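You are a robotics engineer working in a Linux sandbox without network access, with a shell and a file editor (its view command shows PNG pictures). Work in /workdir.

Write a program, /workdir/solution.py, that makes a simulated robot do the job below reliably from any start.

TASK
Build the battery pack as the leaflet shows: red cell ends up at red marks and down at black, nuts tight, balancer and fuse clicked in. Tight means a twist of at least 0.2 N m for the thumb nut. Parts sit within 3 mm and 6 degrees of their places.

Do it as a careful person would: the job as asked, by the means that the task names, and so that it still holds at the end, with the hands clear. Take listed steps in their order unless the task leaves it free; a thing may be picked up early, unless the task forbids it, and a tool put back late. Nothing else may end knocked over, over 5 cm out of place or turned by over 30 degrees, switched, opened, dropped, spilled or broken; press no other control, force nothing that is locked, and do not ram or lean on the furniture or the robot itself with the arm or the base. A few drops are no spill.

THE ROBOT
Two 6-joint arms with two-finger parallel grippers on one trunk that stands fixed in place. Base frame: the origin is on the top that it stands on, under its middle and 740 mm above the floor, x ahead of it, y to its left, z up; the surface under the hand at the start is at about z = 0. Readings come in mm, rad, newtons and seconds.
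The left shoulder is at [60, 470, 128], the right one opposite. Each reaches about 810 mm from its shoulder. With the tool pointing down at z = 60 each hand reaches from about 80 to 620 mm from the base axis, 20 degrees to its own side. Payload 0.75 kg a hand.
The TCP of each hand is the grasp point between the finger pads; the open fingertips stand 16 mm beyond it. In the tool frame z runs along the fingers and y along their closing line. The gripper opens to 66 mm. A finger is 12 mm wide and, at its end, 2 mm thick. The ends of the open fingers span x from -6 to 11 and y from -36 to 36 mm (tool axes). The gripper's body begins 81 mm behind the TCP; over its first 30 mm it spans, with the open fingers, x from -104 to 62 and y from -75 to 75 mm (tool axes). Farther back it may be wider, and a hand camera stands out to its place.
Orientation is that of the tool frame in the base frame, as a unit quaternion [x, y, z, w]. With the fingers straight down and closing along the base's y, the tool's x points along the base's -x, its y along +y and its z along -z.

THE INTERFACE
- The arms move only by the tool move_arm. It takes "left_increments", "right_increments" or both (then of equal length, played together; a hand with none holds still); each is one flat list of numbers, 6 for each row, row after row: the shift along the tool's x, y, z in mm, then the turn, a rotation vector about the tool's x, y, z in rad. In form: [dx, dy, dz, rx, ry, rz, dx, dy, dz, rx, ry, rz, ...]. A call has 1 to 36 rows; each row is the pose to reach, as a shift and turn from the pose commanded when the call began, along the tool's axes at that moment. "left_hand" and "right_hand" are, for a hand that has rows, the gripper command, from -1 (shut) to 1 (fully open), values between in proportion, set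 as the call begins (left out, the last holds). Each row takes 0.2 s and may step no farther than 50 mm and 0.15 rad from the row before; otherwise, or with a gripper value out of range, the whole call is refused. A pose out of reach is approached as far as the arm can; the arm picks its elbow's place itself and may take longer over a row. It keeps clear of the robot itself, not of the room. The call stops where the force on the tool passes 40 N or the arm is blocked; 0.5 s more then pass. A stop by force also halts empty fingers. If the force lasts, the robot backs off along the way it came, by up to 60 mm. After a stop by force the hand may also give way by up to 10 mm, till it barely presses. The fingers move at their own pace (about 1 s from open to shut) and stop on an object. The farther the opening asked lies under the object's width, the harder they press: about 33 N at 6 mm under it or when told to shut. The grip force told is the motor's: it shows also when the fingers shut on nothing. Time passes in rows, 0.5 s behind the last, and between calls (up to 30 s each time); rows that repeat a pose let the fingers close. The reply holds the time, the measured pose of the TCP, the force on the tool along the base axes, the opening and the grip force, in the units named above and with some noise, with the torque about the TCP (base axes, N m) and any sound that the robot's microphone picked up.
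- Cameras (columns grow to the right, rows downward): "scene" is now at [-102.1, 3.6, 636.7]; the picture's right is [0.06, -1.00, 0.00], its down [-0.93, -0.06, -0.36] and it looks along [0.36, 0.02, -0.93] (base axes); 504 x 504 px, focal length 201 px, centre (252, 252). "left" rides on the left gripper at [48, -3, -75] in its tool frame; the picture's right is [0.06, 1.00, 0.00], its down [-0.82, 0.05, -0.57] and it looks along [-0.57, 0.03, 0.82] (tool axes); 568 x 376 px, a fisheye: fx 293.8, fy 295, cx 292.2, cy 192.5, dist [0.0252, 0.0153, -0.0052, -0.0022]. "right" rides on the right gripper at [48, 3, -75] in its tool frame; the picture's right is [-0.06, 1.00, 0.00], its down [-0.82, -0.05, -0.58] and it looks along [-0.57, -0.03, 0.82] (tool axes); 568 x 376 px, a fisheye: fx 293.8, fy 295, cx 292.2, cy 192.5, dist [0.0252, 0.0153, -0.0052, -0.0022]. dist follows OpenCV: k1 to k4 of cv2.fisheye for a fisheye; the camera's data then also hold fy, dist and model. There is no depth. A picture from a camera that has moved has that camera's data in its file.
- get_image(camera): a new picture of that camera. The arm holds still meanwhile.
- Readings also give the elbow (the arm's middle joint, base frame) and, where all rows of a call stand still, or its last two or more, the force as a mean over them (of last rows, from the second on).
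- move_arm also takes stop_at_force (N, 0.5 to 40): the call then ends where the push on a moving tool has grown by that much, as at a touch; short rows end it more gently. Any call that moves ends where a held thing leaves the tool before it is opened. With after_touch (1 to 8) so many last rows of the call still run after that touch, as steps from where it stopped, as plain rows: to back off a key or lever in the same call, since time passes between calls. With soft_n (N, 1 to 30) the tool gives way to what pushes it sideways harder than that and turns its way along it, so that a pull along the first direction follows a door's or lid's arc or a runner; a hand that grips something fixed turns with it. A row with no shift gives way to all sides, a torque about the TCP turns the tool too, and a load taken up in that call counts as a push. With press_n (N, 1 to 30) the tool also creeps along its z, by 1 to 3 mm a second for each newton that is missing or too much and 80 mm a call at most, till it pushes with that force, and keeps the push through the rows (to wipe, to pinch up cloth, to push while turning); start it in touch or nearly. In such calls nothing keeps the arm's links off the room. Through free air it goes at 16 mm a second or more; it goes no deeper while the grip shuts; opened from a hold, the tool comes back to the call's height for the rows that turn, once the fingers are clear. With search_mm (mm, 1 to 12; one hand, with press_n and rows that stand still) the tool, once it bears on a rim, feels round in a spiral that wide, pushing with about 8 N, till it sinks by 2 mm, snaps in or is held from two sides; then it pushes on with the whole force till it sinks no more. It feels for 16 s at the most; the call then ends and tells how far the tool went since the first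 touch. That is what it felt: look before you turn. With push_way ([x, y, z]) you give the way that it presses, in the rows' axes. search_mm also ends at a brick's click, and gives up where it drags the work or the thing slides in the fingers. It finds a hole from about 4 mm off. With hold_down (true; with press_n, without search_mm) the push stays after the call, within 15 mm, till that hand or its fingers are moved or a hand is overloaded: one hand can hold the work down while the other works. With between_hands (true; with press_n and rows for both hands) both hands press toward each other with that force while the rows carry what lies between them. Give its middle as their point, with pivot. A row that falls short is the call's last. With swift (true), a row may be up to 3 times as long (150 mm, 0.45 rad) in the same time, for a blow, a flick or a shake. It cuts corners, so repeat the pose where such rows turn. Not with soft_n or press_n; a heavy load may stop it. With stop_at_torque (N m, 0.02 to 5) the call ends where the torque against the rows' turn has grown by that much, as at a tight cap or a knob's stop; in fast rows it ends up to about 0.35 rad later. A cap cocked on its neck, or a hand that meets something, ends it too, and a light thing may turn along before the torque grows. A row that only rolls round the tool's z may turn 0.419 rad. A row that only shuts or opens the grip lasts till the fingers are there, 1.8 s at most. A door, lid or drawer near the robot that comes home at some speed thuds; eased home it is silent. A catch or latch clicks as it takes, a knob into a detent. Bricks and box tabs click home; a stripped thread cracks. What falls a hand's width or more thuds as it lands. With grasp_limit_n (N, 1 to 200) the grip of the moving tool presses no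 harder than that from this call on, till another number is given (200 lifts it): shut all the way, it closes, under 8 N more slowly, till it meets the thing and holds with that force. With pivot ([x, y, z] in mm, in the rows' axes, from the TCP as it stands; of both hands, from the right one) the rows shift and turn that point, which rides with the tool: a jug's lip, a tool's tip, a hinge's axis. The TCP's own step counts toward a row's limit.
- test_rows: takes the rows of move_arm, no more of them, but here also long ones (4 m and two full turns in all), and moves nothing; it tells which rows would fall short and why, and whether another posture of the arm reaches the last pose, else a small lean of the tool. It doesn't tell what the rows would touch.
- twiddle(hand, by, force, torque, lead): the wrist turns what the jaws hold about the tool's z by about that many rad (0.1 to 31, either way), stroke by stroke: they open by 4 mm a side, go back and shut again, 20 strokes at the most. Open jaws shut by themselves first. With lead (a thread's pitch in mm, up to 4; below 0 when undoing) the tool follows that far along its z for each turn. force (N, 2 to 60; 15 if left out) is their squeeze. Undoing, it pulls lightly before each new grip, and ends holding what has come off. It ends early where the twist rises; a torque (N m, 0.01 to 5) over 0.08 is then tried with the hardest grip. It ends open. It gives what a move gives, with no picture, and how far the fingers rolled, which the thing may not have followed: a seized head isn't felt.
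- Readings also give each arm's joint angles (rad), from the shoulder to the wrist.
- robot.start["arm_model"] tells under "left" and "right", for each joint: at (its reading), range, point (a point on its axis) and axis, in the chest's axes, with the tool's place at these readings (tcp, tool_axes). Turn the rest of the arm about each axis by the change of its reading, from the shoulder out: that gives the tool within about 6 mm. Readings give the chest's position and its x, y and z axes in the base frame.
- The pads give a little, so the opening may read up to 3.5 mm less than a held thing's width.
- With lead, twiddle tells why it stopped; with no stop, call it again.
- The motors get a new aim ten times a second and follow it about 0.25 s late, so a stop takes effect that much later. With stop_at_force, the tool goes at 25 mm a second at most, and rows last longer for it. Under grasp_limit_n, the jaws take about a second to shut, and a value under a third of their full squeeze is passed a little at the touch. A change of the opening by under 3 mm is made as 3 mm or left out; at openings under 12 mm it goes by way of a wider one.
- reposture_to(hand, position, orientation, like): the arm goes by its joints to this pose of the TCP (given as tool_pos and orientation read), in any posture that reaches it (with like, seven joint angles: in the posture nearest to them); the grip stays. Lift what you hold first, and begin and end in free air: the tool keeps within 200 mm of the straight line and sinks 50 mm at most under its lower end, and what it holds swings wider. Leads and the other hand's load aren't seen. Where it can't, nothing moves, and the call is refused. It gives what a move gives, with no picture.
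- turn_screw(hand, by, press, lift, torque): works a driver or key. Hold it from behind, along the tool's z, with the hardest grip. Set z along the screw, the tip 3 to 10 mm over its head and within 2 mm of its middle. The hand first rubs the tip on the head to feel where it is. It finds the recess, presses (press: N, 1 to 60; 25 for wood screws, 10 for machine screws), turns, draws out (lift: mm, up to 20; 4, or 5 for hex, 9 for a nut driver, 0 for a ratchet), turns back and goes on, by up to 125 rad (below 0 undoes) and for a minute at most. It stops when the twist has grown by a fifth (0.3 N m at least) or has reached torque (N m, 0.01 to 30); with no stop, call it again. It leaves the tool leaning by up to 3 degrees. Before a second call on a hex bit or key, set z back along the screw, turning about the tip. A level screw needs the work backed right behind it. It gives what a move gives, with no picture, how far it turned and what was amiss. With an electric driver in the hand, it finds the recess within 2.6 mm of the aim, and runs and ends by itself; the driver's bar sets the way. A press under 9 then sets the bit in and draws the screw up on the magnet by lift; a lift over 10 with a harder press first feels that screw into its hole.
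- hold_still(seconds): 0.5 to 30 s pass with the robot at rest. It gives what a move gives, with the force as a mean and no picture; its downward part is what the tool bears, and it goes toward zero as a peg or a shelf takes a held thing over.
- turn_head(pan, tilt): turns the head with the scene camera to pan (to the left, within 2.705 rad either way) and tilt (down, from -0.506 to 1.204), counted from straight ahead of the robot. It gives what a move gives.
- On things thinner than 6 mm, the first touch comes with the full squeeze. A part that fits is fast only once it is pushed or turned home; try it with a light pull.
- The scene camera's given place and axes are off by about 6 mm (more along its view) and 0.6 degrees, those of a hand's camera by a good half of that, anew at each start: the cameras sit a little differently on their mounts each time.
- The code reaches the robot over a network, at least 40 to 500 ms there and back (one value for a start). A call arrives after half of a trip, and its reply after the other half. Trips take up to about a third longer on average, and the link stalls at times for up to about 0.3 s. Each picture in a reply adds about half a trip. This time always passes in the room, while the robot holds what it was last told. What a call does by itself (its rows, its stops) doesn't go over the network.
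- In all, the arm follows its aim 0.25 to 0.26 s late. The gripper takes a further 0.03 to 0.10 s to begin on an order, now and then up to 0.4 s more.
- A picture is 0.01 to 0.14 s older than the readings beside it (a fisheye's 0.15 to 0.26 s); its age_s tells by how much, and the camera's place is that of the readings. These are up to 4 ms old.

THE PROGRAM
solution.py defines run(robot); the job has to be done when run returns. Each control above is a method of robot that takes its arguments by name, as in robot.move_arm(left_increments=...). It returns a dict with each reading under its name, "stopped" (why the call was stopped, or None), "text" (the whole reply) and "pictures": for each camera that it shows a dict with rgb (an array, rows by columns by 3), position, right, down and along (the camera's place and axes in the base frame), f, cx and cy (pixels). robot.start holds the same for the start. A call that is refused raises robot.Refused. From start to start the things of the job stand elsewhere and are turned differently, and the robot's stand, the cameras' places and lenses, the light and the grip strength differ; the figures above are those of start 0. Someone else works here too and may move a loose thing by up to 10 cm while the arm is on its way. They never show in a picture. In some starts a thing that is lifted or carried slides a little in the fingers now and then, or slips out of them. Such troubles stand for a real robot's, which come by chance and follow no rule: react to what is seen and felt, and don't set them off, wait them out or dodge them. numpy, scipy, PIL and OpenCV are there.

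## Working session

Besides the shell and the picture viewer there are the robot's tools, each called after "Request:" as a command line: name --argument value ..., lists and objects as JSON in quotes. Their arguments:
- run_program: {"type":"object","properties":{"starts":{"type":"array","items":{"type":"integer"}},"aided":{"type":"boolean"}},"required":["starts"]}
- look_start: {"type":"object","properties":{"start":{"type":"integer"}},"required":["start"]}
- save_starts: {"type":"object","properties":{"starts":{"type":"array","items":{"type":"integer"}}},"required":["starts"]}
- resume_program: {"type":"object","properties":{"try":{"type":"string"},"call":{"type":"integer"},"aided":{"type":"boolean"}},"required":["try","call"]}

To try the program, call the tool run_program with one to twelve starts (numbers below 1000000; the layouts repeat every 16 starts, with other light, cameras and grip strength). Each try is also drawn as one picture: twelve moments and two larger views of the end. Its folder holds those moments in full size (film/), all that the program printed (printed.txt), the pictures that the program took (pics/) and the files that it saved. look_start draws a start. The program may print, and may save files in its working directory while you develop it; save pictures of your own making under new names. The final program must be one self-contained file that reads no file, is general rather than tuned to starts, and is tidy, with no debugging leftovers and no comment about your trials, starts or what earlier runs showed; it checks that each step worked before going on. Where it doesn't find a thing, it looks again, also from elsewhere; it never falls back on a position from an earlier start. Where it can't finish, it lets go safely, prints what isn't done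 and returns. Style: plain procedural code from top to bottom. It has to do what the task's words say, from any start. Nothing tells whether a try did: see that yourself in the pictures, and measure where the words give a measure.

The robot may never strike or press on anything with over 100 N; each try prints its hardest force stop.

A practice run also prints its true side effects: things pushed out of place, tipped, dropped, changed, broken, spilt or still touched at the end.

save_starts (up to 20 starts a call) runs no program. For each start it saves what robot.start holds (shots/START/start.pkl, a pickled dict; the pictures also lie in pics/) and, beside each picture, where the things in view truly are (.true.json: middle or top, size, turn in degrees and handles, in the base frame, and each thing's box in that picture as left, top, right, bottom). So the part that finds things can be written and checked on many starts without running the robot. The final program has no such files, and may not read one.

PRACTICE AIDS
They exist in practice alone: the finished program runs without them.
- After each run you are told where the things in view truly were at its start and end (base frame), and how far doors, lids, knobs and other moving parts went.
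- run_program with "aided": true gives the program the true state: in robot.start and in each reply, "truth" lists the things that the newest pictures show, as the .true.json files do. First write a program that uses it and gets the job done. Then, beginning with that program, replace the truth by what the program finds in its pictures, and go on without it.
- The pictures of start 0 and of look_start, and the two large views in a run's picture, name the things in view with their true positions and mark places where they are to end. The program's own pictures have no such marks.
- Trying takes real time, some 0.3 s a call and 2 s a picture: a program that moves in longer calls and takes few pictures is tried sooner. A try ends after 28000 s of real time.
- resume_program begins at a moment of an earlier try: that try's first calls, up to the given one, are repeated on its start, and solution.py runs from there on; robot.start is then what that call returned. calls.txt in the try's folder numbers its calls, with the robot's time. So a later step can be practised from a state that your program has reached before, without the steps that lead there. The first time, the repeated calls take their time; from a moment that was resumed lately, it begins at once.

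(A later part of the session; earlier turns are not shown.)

```bash
cd /workdir; cat src/d_motion.py src/e_plan.py
```

```text
# ---------------------------------------------------------------- the arms

JOINTS = [0, 1, 3, 4, 5, 6]
DEAD_BAND = np.array([5, 11, 7, 3, 2, 5]) / 1000


def arm_from(model, chest):
    tool = pose(model["tcp"])
    tool[:3, :3] = Rotation.from_matrix(np.transpose(model["tool_axes"])).as_matrix()
    return SimpleNamespace(at=np.array(model["at"])[JOINTS], limits=np.array(model["range"])[JOINTS].T,
                           points=apply(chest, model["point"])[JOINTS], tool=chest @ tool,
                           axes=unit(np.array(model["axis"])[JOINTS] @ chest[:3, :3].T))


def forward(hand, joints):
    """The tool's pose at these joint angles, and its Jacobian."""
    arm, T, axes, points = S.arm[hand], np.eye(4), [], []
    for axis, point, angle in zip(arm.axes, arm.points, joints - arm.at):
        axes.append(T[:3, :3] @ axis)
        points.append(apply(T, point))
        turn = pose(turn=axis * angle)
        T = T @ shifted(turn, point - apply(turn, point))
    T = T @ arm.tool
    return T, np.c_[np.cross(axes, T[:3, 3] - points), axes].T


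def backward(hand, goal, joints):
    """Joint angles, from those given, that bring the tool to a pose."""
    scale = np.array([1, 1, 1, 200, 200, 200])
    for _ in range(40):
        T, J = forward(hand, joints)
        error, J = apart(T, goal) * scale, J * scale[:, None]
        if abs(error).max() < 0.01:
            break
        step = np.linalg.solve(J.T @ J + 9 * np.eye(6), J.T @ error)
        joints = np.clip(joints + step * min(1, 0.4 / abs(step).max()), *S.arm[hand].limits)
    return joints


def note(reply):
    """Keeps the readings of a reply."""
    S.reply = reply
    S.heard += str(reply.get("heard", ""))
    for hand in HANDS:
        T = pose(reply[hand + "_tool_pos"], Rotation.from_quat(reply[hand + "_orientation"]).as_rotvec())
        S.gap[hand] = reply[hand + "_finger_gap"]
        S.joints[hand] = backward(hand, T, np.array(reply[hand + "_joint angles"])[JOINTS])
    return reply["stopped"]


def true_pose(hand, joints):
    return forward(hand, joints + S.pose[hand])[0]


def joints_for(hand, goal, near):
    """Joint angles at which the hand truly has a pose."""
    return backward(hand, goal, near + S.pose[hand]) - S.pose[hand]


def load_of(hand):
    return next((name for name in THINGS if S.carrier[name] == hand), None)


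def check_loads():
    for hand in HANDS:
        name = load_of(hand)
        if name and (S.gap[hand] < 5 or f"({hand} hand): the held thing left" in (S.reply["stopped"] or "")):
            carry(name, None)
            raise Setback(f"the {name} slipped out", name)


def send(hand, aims, trust, **options):
    """One call whose rows are these joint aims. Friction keeps a joint a dead band behind its last aim,
    so the readings tell what is commanded; trust is their weight against the aim that was sent."""
    start = inverse(forward(hand, S.aim[hand])[0])
    rows = [apart(np.eye(4), start @ forward(hand, aim)[0]) for aim in aims]
    stopped = note(S.robot.move_arm(**{hand + "_increments": np.round(rows, 5).ravel().tolist()}, **options))
    S.aim[hand] = aims[-1] + (1 if stopped else trust) * (S.joints[hand] + DEAD_BAND * S.slack[hand] - aims[-1])
    check_loads()
    if stopped and "stop_at_torque" not in options:
        raise Setback(stopped)
    return stopped


def play(hand, path, touching=False, **options):
    """Moves through joint angles, one set a row, leading each joint by its dead band."""
    joints, slack, aims, slacks = S.joints[hand], S.slack[hand], [S.aim[hand]], [S.slack[hand]]
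    for following in path + path[-1:]:
        moves = abs(following - joints) > 0.0015
        joints, slack = np.where(moves, following, joints), np.where(moves, np.sign(following - joints), slack)
        last, aim = aims[-1], joints + DEAD_BAND * slack
        step = apart(forward(hand, last)[0], forward(hand, aim)[0])
        count = int(max(np.linalg.norm(step[:3]) / 44, np.linalg.norm(step[3:]) / 0.13)) + 1
        aims += [last + (aim - last) * (i + 1) / count for i in range(count)]
        slacks += [slack] * count
    trust = 0.0 if touching else 1.0 if abs(aims[-1] - aims[0]).max() > 0.1 else 0.4
    for i in range(1, len(aims), 36):
        S.slack[hand] = slacks[i:i + 36][-1]
        send(hand, aims[i:i + 36], trust, **options)


def line(hand, joints, goal, pace=35):
    """Joint angles along a straight line from those given to a pose, so many mm apart."""
    start, path = true_pose(hand, joints), [joints]
    step = apart(start, goal)
    count = int(max(np.linalg.norm(step[:3]) / pace, np.linalg.norm(step[3:]) / 0.1)) + 1
    for i in range(count):
        path.append(joints_for(hand, between(start, goal, (i + 1) / count), path[-1]))
    return path[1:]


def go(hand, goal, pace=35, **options):
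    play(hand, line(hand, S.joints[hand], goal, pace), **options)


def reach(hand, goal, pace=6, within=2.0):
    """Goes to a pose, and makes up for what the soft joints leave over."""
    for _ in range(3):
        if np.linalg.norm(apart(place(hand), goal) * (1, 1, 1, 50, 50, 50)) > within:
            go(hand, goal, pace)


def roll(hand, angle, pace=0.4, **options):
    """Rolls the wrist to an angle and moves no other joint."""
    count = int(abs(angle - S.aim[hand][5]) / pace) + 1
    return send(hand, np.linspace(S.aim[hand], np.r_[S.aim[hand][:5], angle], count + 1)[1:], 0, **options)


def feel_down(hand, force):
    """Feels round with what the hand holds till it sinks, and pushes it on with a force."""
    note(S.robot.move_arm(**{hand + "_increments": [0.0] * 12}, press_n=force, search_mm=4,
                          push_way=(-UP @ place(hand)[:3, :3]).tolist()))
    S.aim[hand], S.slack[hand] = S.joints[hand], np.zeros(6)
    check_loads()


def swing(hand, start, end):
    """Joint angles from one set to another, with the tool kept on a straight line that bends round the mast."""
    a, b = (forward(hand, joints)[0][:3, 3] for joints in (start, end))
    least = min(200, np.hypot(*a[:2]), np.hypot(*b[:2]))
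    count = int(max(np.linalg.norm(b - a) / 32, abs(end - start)[[0, 3, 4, 5]].sum() / 0.12, abs(end - start).max() / 0.1)) + 1
    path = []
    for share in np.arange(1, count + 1) / count:
        joints = start + share * (end - start)
        T, point = forward(hand, joints)[0], a + share * (b - a)
        T[:3, 3] = np.r_[point[:2] * max(1, least / np.hypot(*point[:2])), point[2]]
        path.append(backward(hand, T, joints))
    return path


def set_grip(hand, gap, **options):
    """Opens or shuts the fingers to a gap in mm."""
    return note(S.robot.move_arm(**{hand + "_increments": [0.0] * 12}, **opening(hand, gap), **options))


def opening(hand, gap):
    return {hand + "_hand": min(gap / 33 - 1, 1)}


def downward(point, yaw, lean=0.0):
    """The hand pointing down, its camera toward -x at yaw 0, leaning so that the fingers point away from the camera."""
    return flat(*point, yaw) @ pose(turn=(0, np.pi - lean, 0))


def bearing(hand, point):
    way = point - S.arm[hand].points[0]
    return np.arctan2(way[1], way[0])


def wrist_at(T):
    return apply(T, (0, 0, -200))


def stretch(hand, T):
    return np.linalg.norm(wrist_at(T) - S.arm[hand].points[1])


def arm_angles(hand, wrist):
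    """The arm's heading, the upper arm's dip and the elbow's bend that bring the wrist to a point."""
    shoulder, elbow, _, own_wrist = S.arm[hand].points[1:5]
    upper, fore, way = (np.linalg.norm(b - a) for a, b in ((shoulder, elbow), (elbow, own_wrist), (shoulder, wrist)))
    lift, bend = np.arccos(np.clip([(upper ** 2 + way ** 2 - fore ** 2) / (2 * upper * way),
                                    (way ** 2 - upper ** 2 - fore ** 2) / (2 * upper * fore)], -1, 1))
    return np.array([bearing(hand, wrist), -lift - np.arcsin((wrist - shoulder)[2] / way), bend])


def posture(hand, goal):
    """Joint angles for a pose, with the elbow up and the wrist bent the way it is for a downward tool."""
    arm, joints = S.arm[hand], np.zeros(6)
    change = arm_angles(hand, wrist_at(goal)) - arm_angles(hand, arm.points[4])
    joints[:3] = arm.at[:3] + change * (arm.axes[0, 2], 1, 1)
    T, J = forward(hand, joints)
    z, axes = goal[:3, 2] @ T[:3, :3], J[3:, 3:].T @ T[:3, :3]
    joints[3:5] = np.arctan2(z[1], z[0]) * axes[0, 2], np.arctan2(np.hypot(z[0], z[1]), z[2])
    joints[5] = turn_of(inverse(forward(hand, joints)[0]) @ goal)[2] * axes[2, 2]
    return joints


# ---------------------------------------------------------------- choosing hands and grips

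PAD = np.array([2.2, 0, 11])
CLEAR_HEIGHT, LONGEST_STRETCH = 130, 596
LEANS = (0, 12, -12, 24, -24, 36, -36, 48, -48)


def pinch(width, height, yaw=90 * DEG, side=np.eye(4), offset=0.0, leans=LEANS, price=0.0):
    """A place to pinch a part: how wide it is there, and the pose of the pads' middle on it."""
    return SimpleNamespace(width=width, leans=leans, price=price,
                           pads=flat(0, 0, height) @ side @ downward((0, 0, 0), yaw) @ pose((offset, 0, 0)))


def spare(width, height, side, yaw=0.0, out=0.0):
    """A pinch for a part that has fallen over, or that passes between the hands."""
    return pinch(width, height, yaw, side @ pose(out * UP), leans=(0, 24, -24), price=5)


PINCHES = {
    "cell": [pinch(21, 55), pinch(21, 15, side=OVER), spare(21, 18, SIDE), spare(21, 52, SIDE)],
    "frame": [pinch(32.3, 6.8)],
    "bar": [pinch(32.2, 6.8)],
    "link": [pinch(16, 8.5), spare(43.5, 1.3, OVER), spare(43.5, 1.3, SIDE)],
    "nut": [pinch(25.8, 10, offset=PAD[0], leans=(0,)), spare(25.8, 7, OVER), spare(25.8, 9, SIDE)],
    "balancer": [pinch(14, 31), pinch(44, 31, yaw=0), pinch(14, 31, offset=9, price=2), pinch(14, 31, offset=-9, price=2),
                 spare(44, 19, OVER), spare(44, 19, SIDE, out=1)],
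    "fuse": [pinch(12, 23), pinch(29, 23, yaw=0), spare(29, 18, OVER), spare(29, 18, SIDE, out=1.5)],
}


def other(hand):
    return HANDS[1 - HANDS.index(hand)]


def alike_turns(name):
    """The turns about its own z that leave a part looking the same."""
    count = 24 if kind_of(name) in ("cell", "nut") else 2
    return [flat(0, 0, 0, 2 * np.pi * i / count) for i in range(count)]


def grips_of(name):
    """All ways to hold a part, the plainest first."""
    grips = []
    for p in PINCHES[kind_of(name)]:
        for lean in np.array(p.leans) * DEG:
            shallower = max(0, 5.3 * (np.cos(lean) - 1) + 5 * abs(np.sin(lean)))
            grips.append(SimpleNamespace(width=p.width, price=p.price + abs(lean) / (12 * DEG),
                                         hand=p.pads @ pose((0, 0, -shallower), (0, lean, 0)) @ pose(-PAD)))
    return sorted(grips, key=lambda grip: grip.price)


def clearance(T, gap, but):
    """The room between a hand at this pose and the table and all things but one."""
    boxes = hand_boxes(gap)
    corners = apply(T, corners_of(boxes))
    room = corners[:, 2].min()
    for name in known():
        form, at = form_of(name), place(name)
        if name != but and room_between(form["boxes"], apply(inverse(at), T[None, :3, 3])) < 200:
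            margin = 25 * (name == "leaflet")
            room = min(room, room_between(boxes, apply(inverse(T) @ at, form["edges"][::4, :3])) - margin,
                       room_between(form["boxes"], apply(inverse(at), corners)) - margin)
    return room


def span(name, T):
    """The lowest and the highest z of a thing at a pose."""
    z = apply(T, corners_of(form_of(name)["boxes"]))[:, 2]
    return z.min(), z.max()


def overhead(T, name, part=None):
    """A pose of the hand raised till it, and a part that rides with it, clear all that stands on the table."""
    lowest = apply(T, corners_of(hand_boxes(30)))[:, 2].min()
    if name:
        lowest = min(lowest, span(name, T @ S.pose[name] if part is None else part)[0])
    return shifted(T, max(0, CLEAR_HEIGHT - lowest) * UP)


def strain(hand, T):
    """How awkward a pose is for the arm; infinite if it is out of reach."""
    if stretch(hand, T) > LONGEST_STRETCH:
        return np.inf
    joints = posture(hand, T)
    if (joints < S.arm[hand].limits[0] + 0.1).any() or (joints > S.arm[hand].limits[1] - 0.1).any():
        return np.inf
    return (max(0, stretch(hand, T) - 560) / 15 + 0.5 * abs(joints[3]) + 10 * max(0, 0.35 - abs(joints[4]))
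            + 0.15 * joints[5] ** 2)


def best_turn(hand, name, part, hold, gap, turn_price=0.0):
    """Of the alike turns of a part at a pose, the one that suits a hand which holds it so, and its price."""
    options = []
    for turn in alike_turns(name):
        T = part @ turn @ hold
        if T[2, 2] < -0.6 and stretch(hand, overhead(T, name, part)) < LONGEST_STRETCH:
            turned = np.linalg.norm(turn_of(inverse(place(name)) @ part @ turn))
            options.append((strain(hand, T) + turn_price * turned, part @ turn))
    best = (np.inf, None)
    for price, turned in sorted(options, key=lambda option: option[0]):
        if price < best[0] and clearance(turned @ hold, gap, name) > 0.3:
            price += 0.3 * max(0, 5 - clearance(shifted(turned @ hold, 5 * UP), gap, name))
            best = min(best, (price, turned), key=lambda option: option[0])
    return best


def meeting(giver, name, held, grip):
    """Where a hand that holds a part so (its pose on the part) can offer it to the other for a grip:
    the price, and the poses of both hands."""
    taker, best = other(giver), (np.inf, None, None)
    across = unit((S.arm[taker].points[0] - S.arm[giver].points[0]))
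    giving, taking = hand_boxes(grip.width), hand_boxes(grip.width + 16)
    for turn in alike_turns(name)[::max(1, len(alike_turns(name)) // 4)]:
        G = inverse(held) @ turn @ grip.hand
        if min(room_between(giving, apply(G, corners_of(taking))), room_between(taking, apply(inverse(G), corners_of(giving)))) < 3:
            continue
        level = pose(turn=Rotation.align_vectors([across], [unit(UP - G[:3, 2])])[0].as_rotvec())
        for roll in np.arange(12) * np.pi / 6:
            T = pose(turn=roll * across) @ level
            T = shifted(T, (210, 0, 240) - apply(T, G[:3, 3] / 2))
            price = strain(giver, T) + strain(taker, T @ G) + 3 * (T[2, 2] + (T @ G)[2, 2])
            best = min(best, (price, T, T @ G), key=lambda option: option[0])
    return best


def cheapest(options):
    return [option[1:] for option in sorted(options, key=lambda option: option[0]) if option[0] < np.inf]


def plan(name, seat):
    """The hands and grips that hold a part in turn, from where it is to its seat; none if it can't be done."""
    holder, goal = S.carrier[name], place("base") @ seat
    picks, places, direct = [], [], [(np.inf, None)]
    if holder in HANDS:
        held = SimpleNamespace(hand=holder, grip=SimpleNamespace(width=S.gap[holder], hand=inverse(S.pose[name])))
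        picks.append((0, held))
        if best_turn(holder, name, goal, held.grip.hand, held.grip.width + 6)[0] < np.inf:
            return [held]
    for grip in grips_of(name):
        for hand in HANDS if grip.price <= min(price for price, _ in direct) else ():
            way = SimpleNamespace(hand=hand, grip=grip)
            places.append((grip.price + best_turn(hand, name, goal, grip.hand, grip.width + 6)[0], way))
            if holder not in HANDS:
                price, way.part = best_turn(hand, name, place(name), grip.hand, grip.width + 16)
                picks.append((grip.price + price, way))
                direct.append((price + places[-1][0], way))
    pairs = cheapest([(a + b, first, last) for a, first in picks for b, last in places])

    def can_pass(giver, taker):
        return giver.hand != taker.hand and meeting(giver.hand, name, giver.grip.hand, taker.grip)[0] < np.inf

    detours = ((first, way, last) for first, last in pairs[:12] for _, way in places)
    for ways in itertools.chain(cheapest(direct), pairs, detours):
        if all(map(can_pass, ways, ways[1:])):
            return ways
    return None
```

```bash
cd /workdir; cat src/f_job.py
```

```text
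# ---------------------------------------------------------------- getting about

def travel(hand, goal, **options):
    """Goes up, across and down to a pose."""
    load = load_of(hand)
    start, above = (overhead(T, load) for T in (place(hand), goal))
    end = joints_for(hand, above, posture(hand, above))
    path = line(hand, S.joints[hand], start)
    path += path[-1:] + swing(hand, path[-1], end)
    path += path[-1:] + line(hand, end, goal)
    play(hand, path, **options)


def park(hand):
    """Takes a hand out of the middle."""
    side = np.sign(S.arm[hand].points[0, 1])
    if side * place(hand)[1, 3] < 300 or place(hand)[2, 3] < CLEAR_HEIGHT:
        travel(hand, downward((230, side * 380, 200), 0))


def view_from_above(point, height=300, yaw=0.0):
    """Takes a picture with the nearer hand from over a point, or from as near to that as it reaches."""
    hand = min(HANDS, key=lambda hand: np.linalg.norm(point - S.arm[hand].points[0]) + 200 * bool(load_of(hand)))
    T = downward((0, 0, 0), yaw, -17 * DEG)
    T = shifted(T, np.r_[point[:2], height] - apply(T, S.pose[hand + " camera"][:3, 3]))
    while stretch(hand, T) > 570 or np.hypot(*T[:2, 3]) < 170:
        T = shifted(T, 10 * unit((200, S.arm[hand].points[0, 1], T[2, 3]) - T[:3, 3]))
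    if np.linalg.norm((place(other(hand)) - T)[:2, 3]) < 300:
        park(other(hand))
    travel(hand, T, **({} if load_of(hand) else opening(hand, 66)))
    return take_view(hand)


# ---------------------------------------------------------------- finding things

TABLE_SPOTS = grid(flat(160, 0, 0), 216, 480, 12)
LOOKOUTS = [point for point in grid(flat(240, 0, 0), 180, 450, 180) if np.linalg.norm(point) > 150]
LARGE = ("base", "parts tray", "cell tray")


def rests_of(name, near=0.0):
    """The poses in which a thing stands the way it was laid out, within an eighth of a turn of a yaw."""
    if name == "leaflet":
        return [flat(0, 0, 0, yaw * DEG) @ pose(turn=(0, -60 * DEG, 0)) for yaw in range(-18, 19, 6)]
    return [flat(0, 0, 0, near + yaw * DEG) for yaw in range(-45, 46, 9)]


def see_cells(view):
    """Tells for each cell in the tray which end is up."""
    for cell, hole in zip(CELLS, TRAY_HOLES):
        ways, scores = (flat(*hole, 5), flat(*hole, 75) @ OVER), []
        for T in ways:
            put(cell, T, "cell tray", 0)
            points, colours = patch(view, cell, known())
            scores.append(likeness(view, apply(relative(view["camera"], cell), points)[None], colours)[0])
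        put(cell, ways[np.argmax(scores)], "cell tray", doubt(1, 0.3, 1, 1))
    for cell in CELLS:
        see(view, cell)


def view_of(name):
    """A picture from above in which a large thing is seen."""
    for attempt in range(2):
        if attempt or name not in known():
            seek(name)
        view = view_from_above(place(name)[:3, 3], 320, wrap(yaw_of(place(name)), np.pi))
        if see(view, name, least=0.6):
            return view
    raise Setback(f"the {name} can't be made out", name)


def survey():
    """Finds all things: the large ones from the head, then the small ones from over their trays."""
    for hand in HANDS:
        if not calibrate(hand, S.robot.start["pictures"][hand]):
            park(hand)
            calibrate(hand, S.robot.get_image(camera=hand)["pictures"][hand])
    for cell, hole in zip(CELLS, TRAY_HOLES):
        put(cell, flat(*hole, 5), "cell tray", doubt(1, 0.3, 1, 1))
    view = make_view("scene", S.robot.start["pictures"]["scene"])
    for name in ("bar", "parts tray", "base", "cell tray", "frame"):
        find(view, name, rests_of(name), TABLE_SPOTS, least=0.5)
    find(view, "leaflet", rests_of("leaflet"), grid(flat(380, 0, 0), 100, 260, 15), least=0.5)
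    for name, at in HOLDERS.items():
        put(name, flat(*at, 10), "parts tray", doubt(2, 0.5, 1, 1))
    view = view_of("parts tray")
    for name in ("base", "bar", "balancer", "fuse"):
        see(view, name)
    T = place("parts tray")
    for name in LINKS + NUTS:
        find(view, name, rests_of(name, yaw_of(T))[2::3], grid(T @ pose((0, 0, 8)), 66, 102, 6), "parts tray", least=0.5)
    view = view_of("cell tray")
    for name in ("base", "frame"):
        see(view, name)
    see_cells(view)
    for name in THINGS:
        if name not in known() + ["leaflet"]:
            seek(name)
    view_of("base")


def falls_of(name):
    """All poses in which a part may come to rest on a level top, with its middle over the origin."""
    form, rests = form_of(name), []
    attitudes = (np.eye(4),) if name in LONG_PARTS else (np.eye(4), OVER, SIDE)
    for attitude in attitudes:
        corners = apply(attitude, corners_of(form["boxes"]))
        rest = shifted(attitude, -np.r_[(corners.min(0) + corners.max(0))[:2] / 2, corners[:, 2].min()])
        yaws = range(0, 360, 15) if attitude is SIDE else [0] if kind_of(name) in ("cell", "nut") else range(0, 180, 9)
        rests += [flat(0, 0, 0, yaw * DEG) @ rest for yaw in yaws]
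    return rests


def find_fallen(view, name, near):
    """Looks round a point for a part that lies in any way on the table, a tray or the pack's plate."""
    spots = grid(flat(*near[:2], 0), 126, 126, 12 if name in LONG_PARTS else 6)
    for least in (0.75, 0.55):
        for carrier, top in (("parts tray", 8), ("cell tray", 24), ("base", 8.5), (None, 0)):
            there = spots[covers(carrier, spots)] if carrier else spots
            if len(there) and find(view, name, falls_of(name), there + top * UP, carrier, least=least):
                return True
    return False


def look_down_at(point, height=280):
    """A picture from above, with the large things in it sighted."""
    view = view_from_above(point, height)
    for name in LARGE:
        if name in known() and np.linalg.norm((middle_of(name) - point)[:2]) < 220:
            see(view, name)
    return view


def seek_large(name):
    """Looks for a large thing from the head, and then from over the table."""
    rests = rests_of(name, yaw_of(place(name)))
    for hand in HANDS:
        park(hand)
    if find(take_view("scene"), name, rests, TABLE_SPOTS, least=0.5):
        return True
    rests += rests_of(name, yaw_of(place(name)) + np.pi / 2)
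    return any(find(look_down_at(point, 340), name, rests, TABLE_SPOTS, least=0.75) for point in LOOKOUTS)


def seek_small(name):
    """Looks for a small part where it has lately been, then round there, then all over the table."""
    last = middle_of(name if name in known() else "parts tray")
    for T, carrier in S.haunts.get(name, []):
        point = (place(carrier) @ T)[:3, 3]
        if np.linalg.norm((point - last)[:2]) < 80:
            view = look_down_at(point, point[2] + 220)
            if carrier and not see(view, carrier):
                seek(carrier)
                view_of(carrier)
                last = point = (place(carrier) @ T)[:3, 3]
                view = look_down_at(point, point[2] + 220)
            put(name, T, carrier, doubt(3, 0.5, 2, 5))
            if see(view, name, least=0.45 if name in NUTS else 0.6):
                return True
    put(name, NOWHERE, None, 0)
    points = [last] + sorted(LOOKOUTS, key=lambda point: np.linalg.norm(point - last))
    return any(find_fallen(look_down_at(point), name, point) for point in points)


def seek(name):
    """Looks for a thing that isn't where it was thought to be."""
    if not (seek_large if name in LARGE + LONG_PARTS else seek_small)(name):
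        raise Setback(f"the {name} isn't found", name)


# ---------------------------------------------------------------- taking and handing over

def see_pack(view):
    return any([see(view, part) for part in ("base", "frame", "bar") if part == "base" or part in S.built])


def look_at(hand, name, least=0.5):
    """Sights a thing and what it stands on."""
    view = take_view(hand)
    if S.carrier[name] == "base":
        see_pack(view)
    elif S.carrier[name]:
        see(view, S.carrier[name])
    return see(view, name, least=least - 0.12 * (name in NUTS))


def settle_in_fingers(name, side, turn):
    """A held thing may have slid between the pads, or turned about them."""
    A = np.eye(6)
    A[:3, 3:] = np.cross(np.eye(3), S.pose[name][:3, 3] - PAD).T
    loosen(name, A @ np.diag(np.array([side, 0.1 * side, side, 0.15 * turn * DEG, turn * DEG, 0.15 * turn * DEG]) ** 2) @ A.T)


def shut_on(hand, name, grip):
    """Shuts the fingers; they draw the thing to their middle."""
    set_grip(hand, 0)
    if not grip.width - 4.5 < S.gap[hand] < grip.width + 2:
        set_grip(hand, grip.width + 16)
        raise Setback(f"the fingers missed the {name}", None if S.carrier[name] in HANDS else name)
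    T = relative(hand, name)
    nearest = min((inverse(turn @ grip.hand) for turn in alike_turns(name)), key=lambda M: np.linalg.norm(apart(M, T)[3:]))
    step = apart(pose(PAD), T @ inverse(nearest) @ pose(PAD)) * (1, 0, 1, 0, 1, 0)
    put(name, moved(pose(PAD), step) @ pose(-PAD) @ nearest, hand, doubt(0.4, 0.4, 0.4, 0.4))
    settle_in_fingers(name, 1, 2)


def take_up(name, way):
    hand, grip = way.hand, way.grip
    hold = inverse(place(name)) @ way.part @ grip.hand
    depth = span(name, place(name))[1] - apply(way.part @ grip.hand, TIP)[2] + 6
    S.haunts[name] = [(S.pose[name], S.carrier[name])]
    park(other(hand))
    heights = [depth + 130] * (name in LONG_PARTS) + [depth + 40, depth]
    travel(hand, shifted(place(name) @ hold, heights[0] * UP), **opening(hand, grip.width + 16))
    for height in heights[1:] + [depth]:
        if not look_at(hand, name):
            raise Setback(f"the {name} isn't where it was", name)
        go(hand, shifted(place(name) @ hold, height * UP), pace=15)
    reach(hand, place(name) @ hold)
    S.haunts[name] = [(S.pose[name], S.carrier[name])]
    shut_on(hand, name, grip)
    go(hand, shifted(place(hand), 25 * UP), pace=8)


def hand_over(name, way):
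    giver, taker = other(way.hand), way.hand
    _, offer, take = meeting(giver, name, inverse(S.pose[name]), way.grip)
    hold = inverse(offer @ S.pose[name]) @ take
    travel(giver, offer)
    settle_in_fingers(name, 2, 4)
    see(take_view(giver), name)
    travel(taker, place(name) @ hold @ pose((0, 0, -70)), **opening(taker, 60))
    try:
        for back in (30, 0, 0):
            if not see(take_view(taker), name, least=0.4) and back:
                raise Setback(f"the {name} isn't seen in the other hand")
            go(taker, place(name) @ hold @ pose((0, 0, -back)), pace=10)
        shut_on(taker, name, way.grip)
        set_grip(giver, 50)
    finally:
        empty = other(S.carrier[name])
        go(empty, place(empty) @ pose((0, 0, -70)), pace=15)
        park(empty)


def fetch(name, seat):
    """Gets a part into a hand that can put it in its seat, and returns that hand."""
    for _ in range(4):
        ways = plan(name, seat)
        if not ways:
            raise Setback(f"no grip gets the {name} to its place")
        if S.carrier[name] not in HANDS:
            take_up(name, ways[0])
        elif len(ways) == 1:
            return ways[0].hand
        else:
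            hand_over(name, ways[1])
    raise Setback(f"the {name} doesn't come to hand")


# ---------------------------------------------------------------- placing

# For each kind: the height over its seat at which it first meets the pack, and how well it is lined up before.
ENTRY = {"cell": (18, 1.2), "frame": (43.5, 0.7), "link": (10, 0.6), "bar": (16.5, 0.7), "nut": (1.5, 0.6),
         "balancer": (10, 0.6), "fuse": (10, 0.6)}


def aim(hand, name, seat, lift):
    """The hand's pose that has the held part so far over its seat."""
    return shifted(place("base") @ seat, lift * UP) @ inverse(S.pose[name])


def offsets(name, seat, T=None):
    """Where the lower corners of a part (at a pose) are, from where they belong."""
    corners = corners_of(form_of(name)["boxes"][:1])
    corners = corners[apply(seat, corners)[:, 2] < apply(seat, corners)[:, 2].mean()]
    return apply(inverse(place("base")) @ (place(name) if T is None else T), corners) - apply(seat, corners)


def line_up(hand, name, seat, lift, within):
    """Sets the joints so that the shoulder alone can lower the part to a height over its seat; the others
    then stay where friction holds them. Returns the joint angles for that height."""
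    wanted = joints_for(hand, aim(hand, name, seat, lift), S.joints[hand])
    shoulder = np.eye(6)[1]
    raised = wanted + shoulder * 6 / forward(hand, wanted)[1][2, 1]
    for attempt in range(12):
        play(hand, [raised])
        lowered = np.where(shoulder, wanted, S.joints[hand])
        miss = np.linalg.norm(offsets(name, seat, true_pose(hand, lowered) @ S.pose[name])[:, :2], axis=1).max()
        if miss < within * (1 + 0.1 * attempt):
            break
    return lowered


def lower(hand, name, seat):
    """Lines a part up and lowers it, stage by stage, into its seat or till it stays behind."""
    entry, within = ENTRY[kind_of(name)]
    height = entry - 1
    lowered = line_up(hand, name, seat, height, within)
    play(hand, list(np.linspace(S.joints[hand], lowered, 4)[1:]), touching=True)
    while height > -2 and offsets(name, seat)[:, 2].mean() < height + 6:
        height = max(height - 10, -2)
        go(hand, aim(hand, name, seat, height), pace=4, touching=True)


def push_home(hand):
    """Pushes a module on, ever harder, till it snaps in."""
    for force in (16, 23, 30):
        if "snap" not in S.heard:
            feel_down(hand, force)


def look_at_work(hand, name, side=0.3, turn=0.5):
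    """Sights the pack and the held part in one picture. Tells whether the pack is seen."""
    view = take_view(hand)
    seen = see_pack(view)
    settle_in_fingers(name, side, turn)
    if not see(view, name, least=0.55):
        settle_in_fingers(name, 2, 4)
        see(view, name, least=0.4)
    return seen


def bring_over(hand, name, seat):
    """Brings a held part to just over its seat, by way of a pose from which it doesn't hide the pack."""
    entry = ENTRY[kind_of(name)][0]
    aside = unit(np.cross(UP, place("base")[:3, 3] - S.arm[hand].points[0])) * np.sign(S.arm[hand].points[0, 1])
    park(other(hand))
    if name in LONG_PARTS:
        travel(hand, shifted(aim(hand, name, seat, entry + 30), 45 * aside))
        look_at_work(hand, name, 2, 4)
        go(hand, aim(hand, name, seat, entry + 25), pace=15)
    else:
        travel(hand, aim(hand, name, seat, entry + 30))
    if not look_at_work(hand, name, 2, 4):
        raise Setback("the pack isn't where it was", "base")
    go(hand, aim(hand, name, seat, entry + 6), pace=10)
    look_at_work(hand, name)


def insert(hand, name, seat):
    """Puts a held part in its seat, and goes on holding it."""
    seat = inverse(place("base")) @ best_turn(hand, name, place("base") @ seat, inverse(S.pose[name]), S.gap[hand] + 6,
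                                              turn_price=len(alike_turns(name)) == 2)[1]
    bring_over(hand, name, seat)
    S.haunts[name].insert(0, (seat, "base"))
    for _ in range(4):
        S.heard = ""
        lower(hand, name, seat)
        if name in HOLDERS:
            push_home(hand)
        look_at_work(hand, name, 1, 3)
        off = offsets(name, seat)
        if "snap" in S.heard if name in HOLDERS else off[:, 2].max() < 5 and abs(off.mean(0)[:2]).max() < 3:
            return seat
        go(hand, shifted(place(hand), (ENTRY[kind_of(name)][0] + 8 - off[:, 2].min()) * UP), pace=8)
        look_at_work(hand, name, 1, 3)
        go(hand, aim(hand, name, seat, ENTRY[kind_of(name)][0] + 6))
        look_at_work(hand, name)
    raise Setback(f"the {name} doesn't go in")


def let_go(hand, name, seat):
    """Opens the fingers, draws them off and looks whether the part has stayed."""
    put(name, seat, "base", doubt(0.5, 1, 0.5, 0.3) if name in LONG_PARTS else doubt(0.8, 1.2, 1.5, 1.5))
    set_grip(hand, S.gap[hand] + 10)
    go(hand, shifted(place(hand), 45 * UP), pace=12)
    if not look_at(hand, name):
        raise Setback(f"the {name} isn't seen in its place", name)


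def is_seated(name, seat):
    steps = [apart(seat @ turn, relative("base", name)) for turn in alike_turns(name)]
    step = min(steps, key=lambda step: np.linalg.norm(step[3:]))
    return np.linalg.norm(step[:3]) < 3.5 and np.linalg.norm(step[3:]) < 9 * DEG


def free_spots():
    spots = TABLE_SPOTS[(np.linalg.norm(TABLE_SPOTS, axis=1) > 130) & (TABLE_SPOTS[:, 0] > 20)]
    for name in known():
        if S.carrier[name] not in HANDS:
            spots = spots[~covers(name, spots, 35)]
    return spots


def pass_on(name):
    """Stands a part where both hands reach it: on the bar if that is on, or else on the table."""
    grip = grips_of(name)[0]
    on_bar = [apply(place("base"), (ROW, y, ON_BAR)) for y in range(-60, 61, 20) if "bar" in S.built]
    for spot in sorted([*on_bar, *free_spots()], key=lambda spot: abs(spot[1]) - 2 * spot[2])[:150]:
        T = flat(*spot, np.pi / 2)
        if all(best_turn(hand, name, T, grip.hand, grip.width + 16)[0] < 4 for hand in HANDS):
            seat = inverse(place("base")) @ T
            hand = fetch(name, seat)
            return let_go(hand, name, insert(hand, name, seat))


def bring(name, seat):
    """Puts a part in its seat. Returns the hand, which still holds it, and the seat as the part is turned."""
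    if name not in HOLDERS and not plan(name, seat):
        pass_on(name)
    hand = fetch(name, seat)
    return hand, insert(hand, name, seat)


def build_in(name, seat):
    if not is_seated(name, seat):
        hand, seat = bring(name, seat)
        let_go(hand, name, seat)
    S.built[name] = seat


# ---------------------------------------------------------------- the nuts

PITCH, STROKE, TIGHT = 1.0, 2.8, 0.2
ON_STUD, ON_BAR = 115, 109


def clockwise(hand):
    """The way that the wrist's joint goes to do up a screw."""
    return np.sign(S.arm[hand].axes[5] @ S.arm[hand].tool[:3, 2])


def nut_grip(nut, yaw, lift=0.0):
    return downward(apply(place(nut), (0, 0, 10 + PAD[2] + lift)), yaw)


def set_height(nut, height):
    stud = min(STUDS, key=lambda y: abs(y - S.pose[nut][1, 3]))
    put(nut, flat(ROW, stud, np.clip(height, ON_BAR, ON_STUD)), "base", doubt(0.3, 0.5, 0.2, 0.1))


def seen_height(view, nut):
    """How high a nut stands on its stud, by where the picture shows its dark bore."""
    heights = np.arange(ON_BAR - 3, ON_STUD + 3, 0.25)
    rings = [circle_points(*S.pose[nut][:2, 3], radius, 12.3)[:, :3] + heights[:, None, None] * UP for radius in (4.6, 2.2)]
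    outer, inner = (np.log(pick_up(view["image"], to_pixels(view, apply(relative(view["camera"], "base"), ring))) + 5)
                    for ring in rings)
    return heights[(outer.mean((1, 2)) - inner.mean((1, 2))).argmax()]


def sight_pack(hand):
    view = take_view(hand)
    if not see_pack(view):
        raise Setback("the pack isn't where it was", "base")
    return view


def go_to_nut(nut):
    """Brings the nearer hand, open, round a nut on its stud, and returns that hand."""
    hand = min(HANDS, key=lambda hand: stretch(hand, nut_grip(nut, 0)))
    yaw = bearing(hand, place(nut)[:3, 3])
    if np.linalg.norm((place(hand) - nut_grip(nut, yaw))[:3, 3]) > 6:
        park(other(hand))
        travel(hand, nut_grip(nut, yaw, 45), **opening(hand, 42))
        for lift in (15, 0):
            sight_pack(hand)
            go(hand, nut_grip(nut, yaw, lift), pace=10)
    return hand


def room_to_turn(hand):
    return STROKE - clockwise(hand) * S.aim[hand][5]


def grip_nut(hand, nut, room):
    """Opens the hand, rolls it back if it has less room to turn than that, and grips the nut anew.
    The wrist takes up its friction first, so that whatever twist then grows is the nut's."""
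    set_grip(hand, 42)
    if room_to_turn(hand) < room:
        roll(hand, -clockwise(hand) * STROKE)
    height = seen_height(sight_pack(hand), nut)
    if height > S.pose[nut][2, 3] + 3.5:
        set_height(nut, height - 2)
    reach(hand, nut_grip(nut, yaw_of(place(hand)) + np.pi), within=2.5)
    roll(hand, S.aim[hand][5] + 0.04 * clockwise(hand))
    S.friction[hand].append(S.reply[hand + "_wrist_torque"][2])
    set_grip(hand, 0)
    if not 21 < S.gap[hand] < 28:
        raise Setback(f"the fingers missed the {nut}", nut)


def turn_nut(hand, nut, angle, pace, twist):
    """Turns the gripped nut by an angle, or as far as the wrist goes. Tells whether the twist grew so far."""
    before = S.joints[hand][5]
    stopped = roll(hand, S.aim[hand][5] + clockwise(hand) * min(angle, room_to_turn(hand)), pace, stop_at_torque=twist)
    set_height(nut, S.pose[nut][2, 3] - abs(S.joints[hand][5] - before) / (2 * np.pi) * PITCH)
    if S.gap[hand] < 15:
        raise Setback(f"the fingers slid off the {nut}")
    return bool(stopped)


def leave_nut(hand):
    set_grip(hand, 42)
    go(hand, shifted(place(hand), 45 * UP), pace=12)


def screw_on(nut, seat):
    """Starts a nut on its stud and runs it down to just over the bar."""
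    if np.linalg.norm((relative("base", nut) - seat)[:2, 3]) > 3.5 or S.carrier[nut] != "base":
        hand, _ = bring(nut, seat)
        put(nut, seat, "base", 0)
        turn_nut(hand, nut, 2 * np.pi, 0.3, 0.45)
        set_grip(hand, 42)
    set_height(nut, S.pose[nut][2, 3])
    hand = go_to_nut(nut)
    for _ in range(12):
        to_go = (S.pose[nut][2, 3] - ON_BAR - 0.4) / PITCH * 2 * np.pi
        if to_go < 0.5:
            S.built[nut] = S.pose[nut]
            return leave_nut(hand)
        grip_nut(hand, nut, to_go)
        turn_nut(hand, nut, to_go, 0.4, 0.15)
    raise Setback(f"the {nut} doesn't run down")


def tighten(nut):
    """Turns a nut on in short steps, from a new grip whenever it resists, till the twist has stopped the wrist
    twice. A weak grip slips before the twist that is first asked for; then less is asked, but more than tight."""
    set_height(nut, S.pose[nut][2, 3])
    hand, resists, bites, stops = go_to_nut(nut), True, 0, 0
    for _ in range(45):
        if resists or room_to_turn(hand) < 0.35:
            grip_nut(hand, nut, 2.0)
            gripped_at = place(hand)[:2, 3]
        stopped = turn_nut(hand, nut, 0.35, 0.07, max(TIGHT + 0.02, 0.36 - 0.015 * bites))
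        twist = S.reply[hand + "_wrist_torque"][2] - np.mean(S.friction[hand])
        resists = stopped or twist > 0.09 or np.linalg.norm(place(hand)[:2, 3] - gripped_at) > 2.5
        bites, stops = bites + resists, stops + stopped
        if stops == 2:
            return leave_nut(hand)
    raise Setback(f"the {nut} doesn't come tight")


# ---------------------------------------------------------------- the job

STEPS = ([("cell", flat(ROW, y, 15)) for y in HOLES[::2]] + [("cell", flat(ROW, y, 85) @ OVER) for y in HOLES[1::2]]
         + [("frame", flat(ROW, 0, 72))] + [("link", flat(ROW, y, 85)) for y in PEGS] + [("bar", flat(ROW, 0, 99))]
         + [("nut", flat(ROW, y, ON_STUD)) for y in STUDS] + [("tight nuts", None)]
         + [("balancer", flat(SOCKET_ROW, 55, 14)), ("fuse", flat(SOCKET_ROW, -55, 14))])


def next_part(kind, seat):
    """Of the loose parts of a kind, the nearest one that stands the right way up, if any does."""
    loose = [name for name in THINGS if kind_of(name) == kind and name not in S.built]
    return min(loose, key=lambda name: np.linalg.norm(middle_of(name) - middle_of("base")) - 1000 * place(name)[2, 2] * seat[2, 2])


def free_hands():
    """Opens fingers that have shut on what they don't carry."""
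    for hand in HANDS:
        if not load_of(hand) and S.gap[hand] > 5 and S.reply[hand + "_grasp_force"] > 5:
            set_grip(hand, S.gap[hand] + 14)


def persist(action, *arguments):
    """Does something; after a setback, looks for what was lost and goes at it again."""
    lost = None
    for attempts_left in range(7, -1, -1):
        try:
            free_hands()
            if lost:
                seek(lost)
            return action(*arguments)
        except (Setback, S.robot.Refused) as setback:
            print(f"Setback: {setback}")
            lost = getattr(setback, "lost", None)
            if not attempts_left:
                raise Setback(str(setback))


def do_step(kind, seat):
    if kind == "tight nuts":
        for nut in NUTS:
            persist(tighten, nut)
    else:
        persist(screw_on if kind == "nut" else build_in, next_part(kind, seat), seat)


def clear_hands():
    """Sets down on the table whatever is still held, and takes both hands away."""
    for hand in HANDS:
        name = load_of(hand)
        if name:
            spot = min(free_spots(), key=lambda spot: np.linalg.norm(spot - S.arm[hand].points[0] - (200, 0, 0)))
            T = downward(spot, 0)
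            travel(hand, shifted(T, (1 - min(span(name, T @ S.pose[name])[0], -TIP[2])) * UP))
            carry(name, None)
            set_grip(hand, 66)
        park(hand)


def inspect():
    """Looks the pack over from above, and returns the parts on top that aren't in their places."""
    view = view_of("base")
    return [name for name in ("bar", "balancer", "fuse") if not (see(view, name) and is_seated(name, S.built[name]))]


def run(robot):
    begin(robot)
    steps = list(STEPS)
    try:
        persist(survey)
        while steps:
            do_step(*steps[0])
            steps.pop(0)
        amiss = persist(inspect)
        print("Not seen in place: " + ", ".join(amiss) if amiss else "The pack is built.")
    except Setback as setback:
        print(f"Stopped: {setback}. Not done: " + (", ".join(kind for kind, _ in steps) or "the last look"))
    try:
        persist(clear_hands)
    except Setback as setback:
        print(f"The hands aren't clear: {setback}")
```

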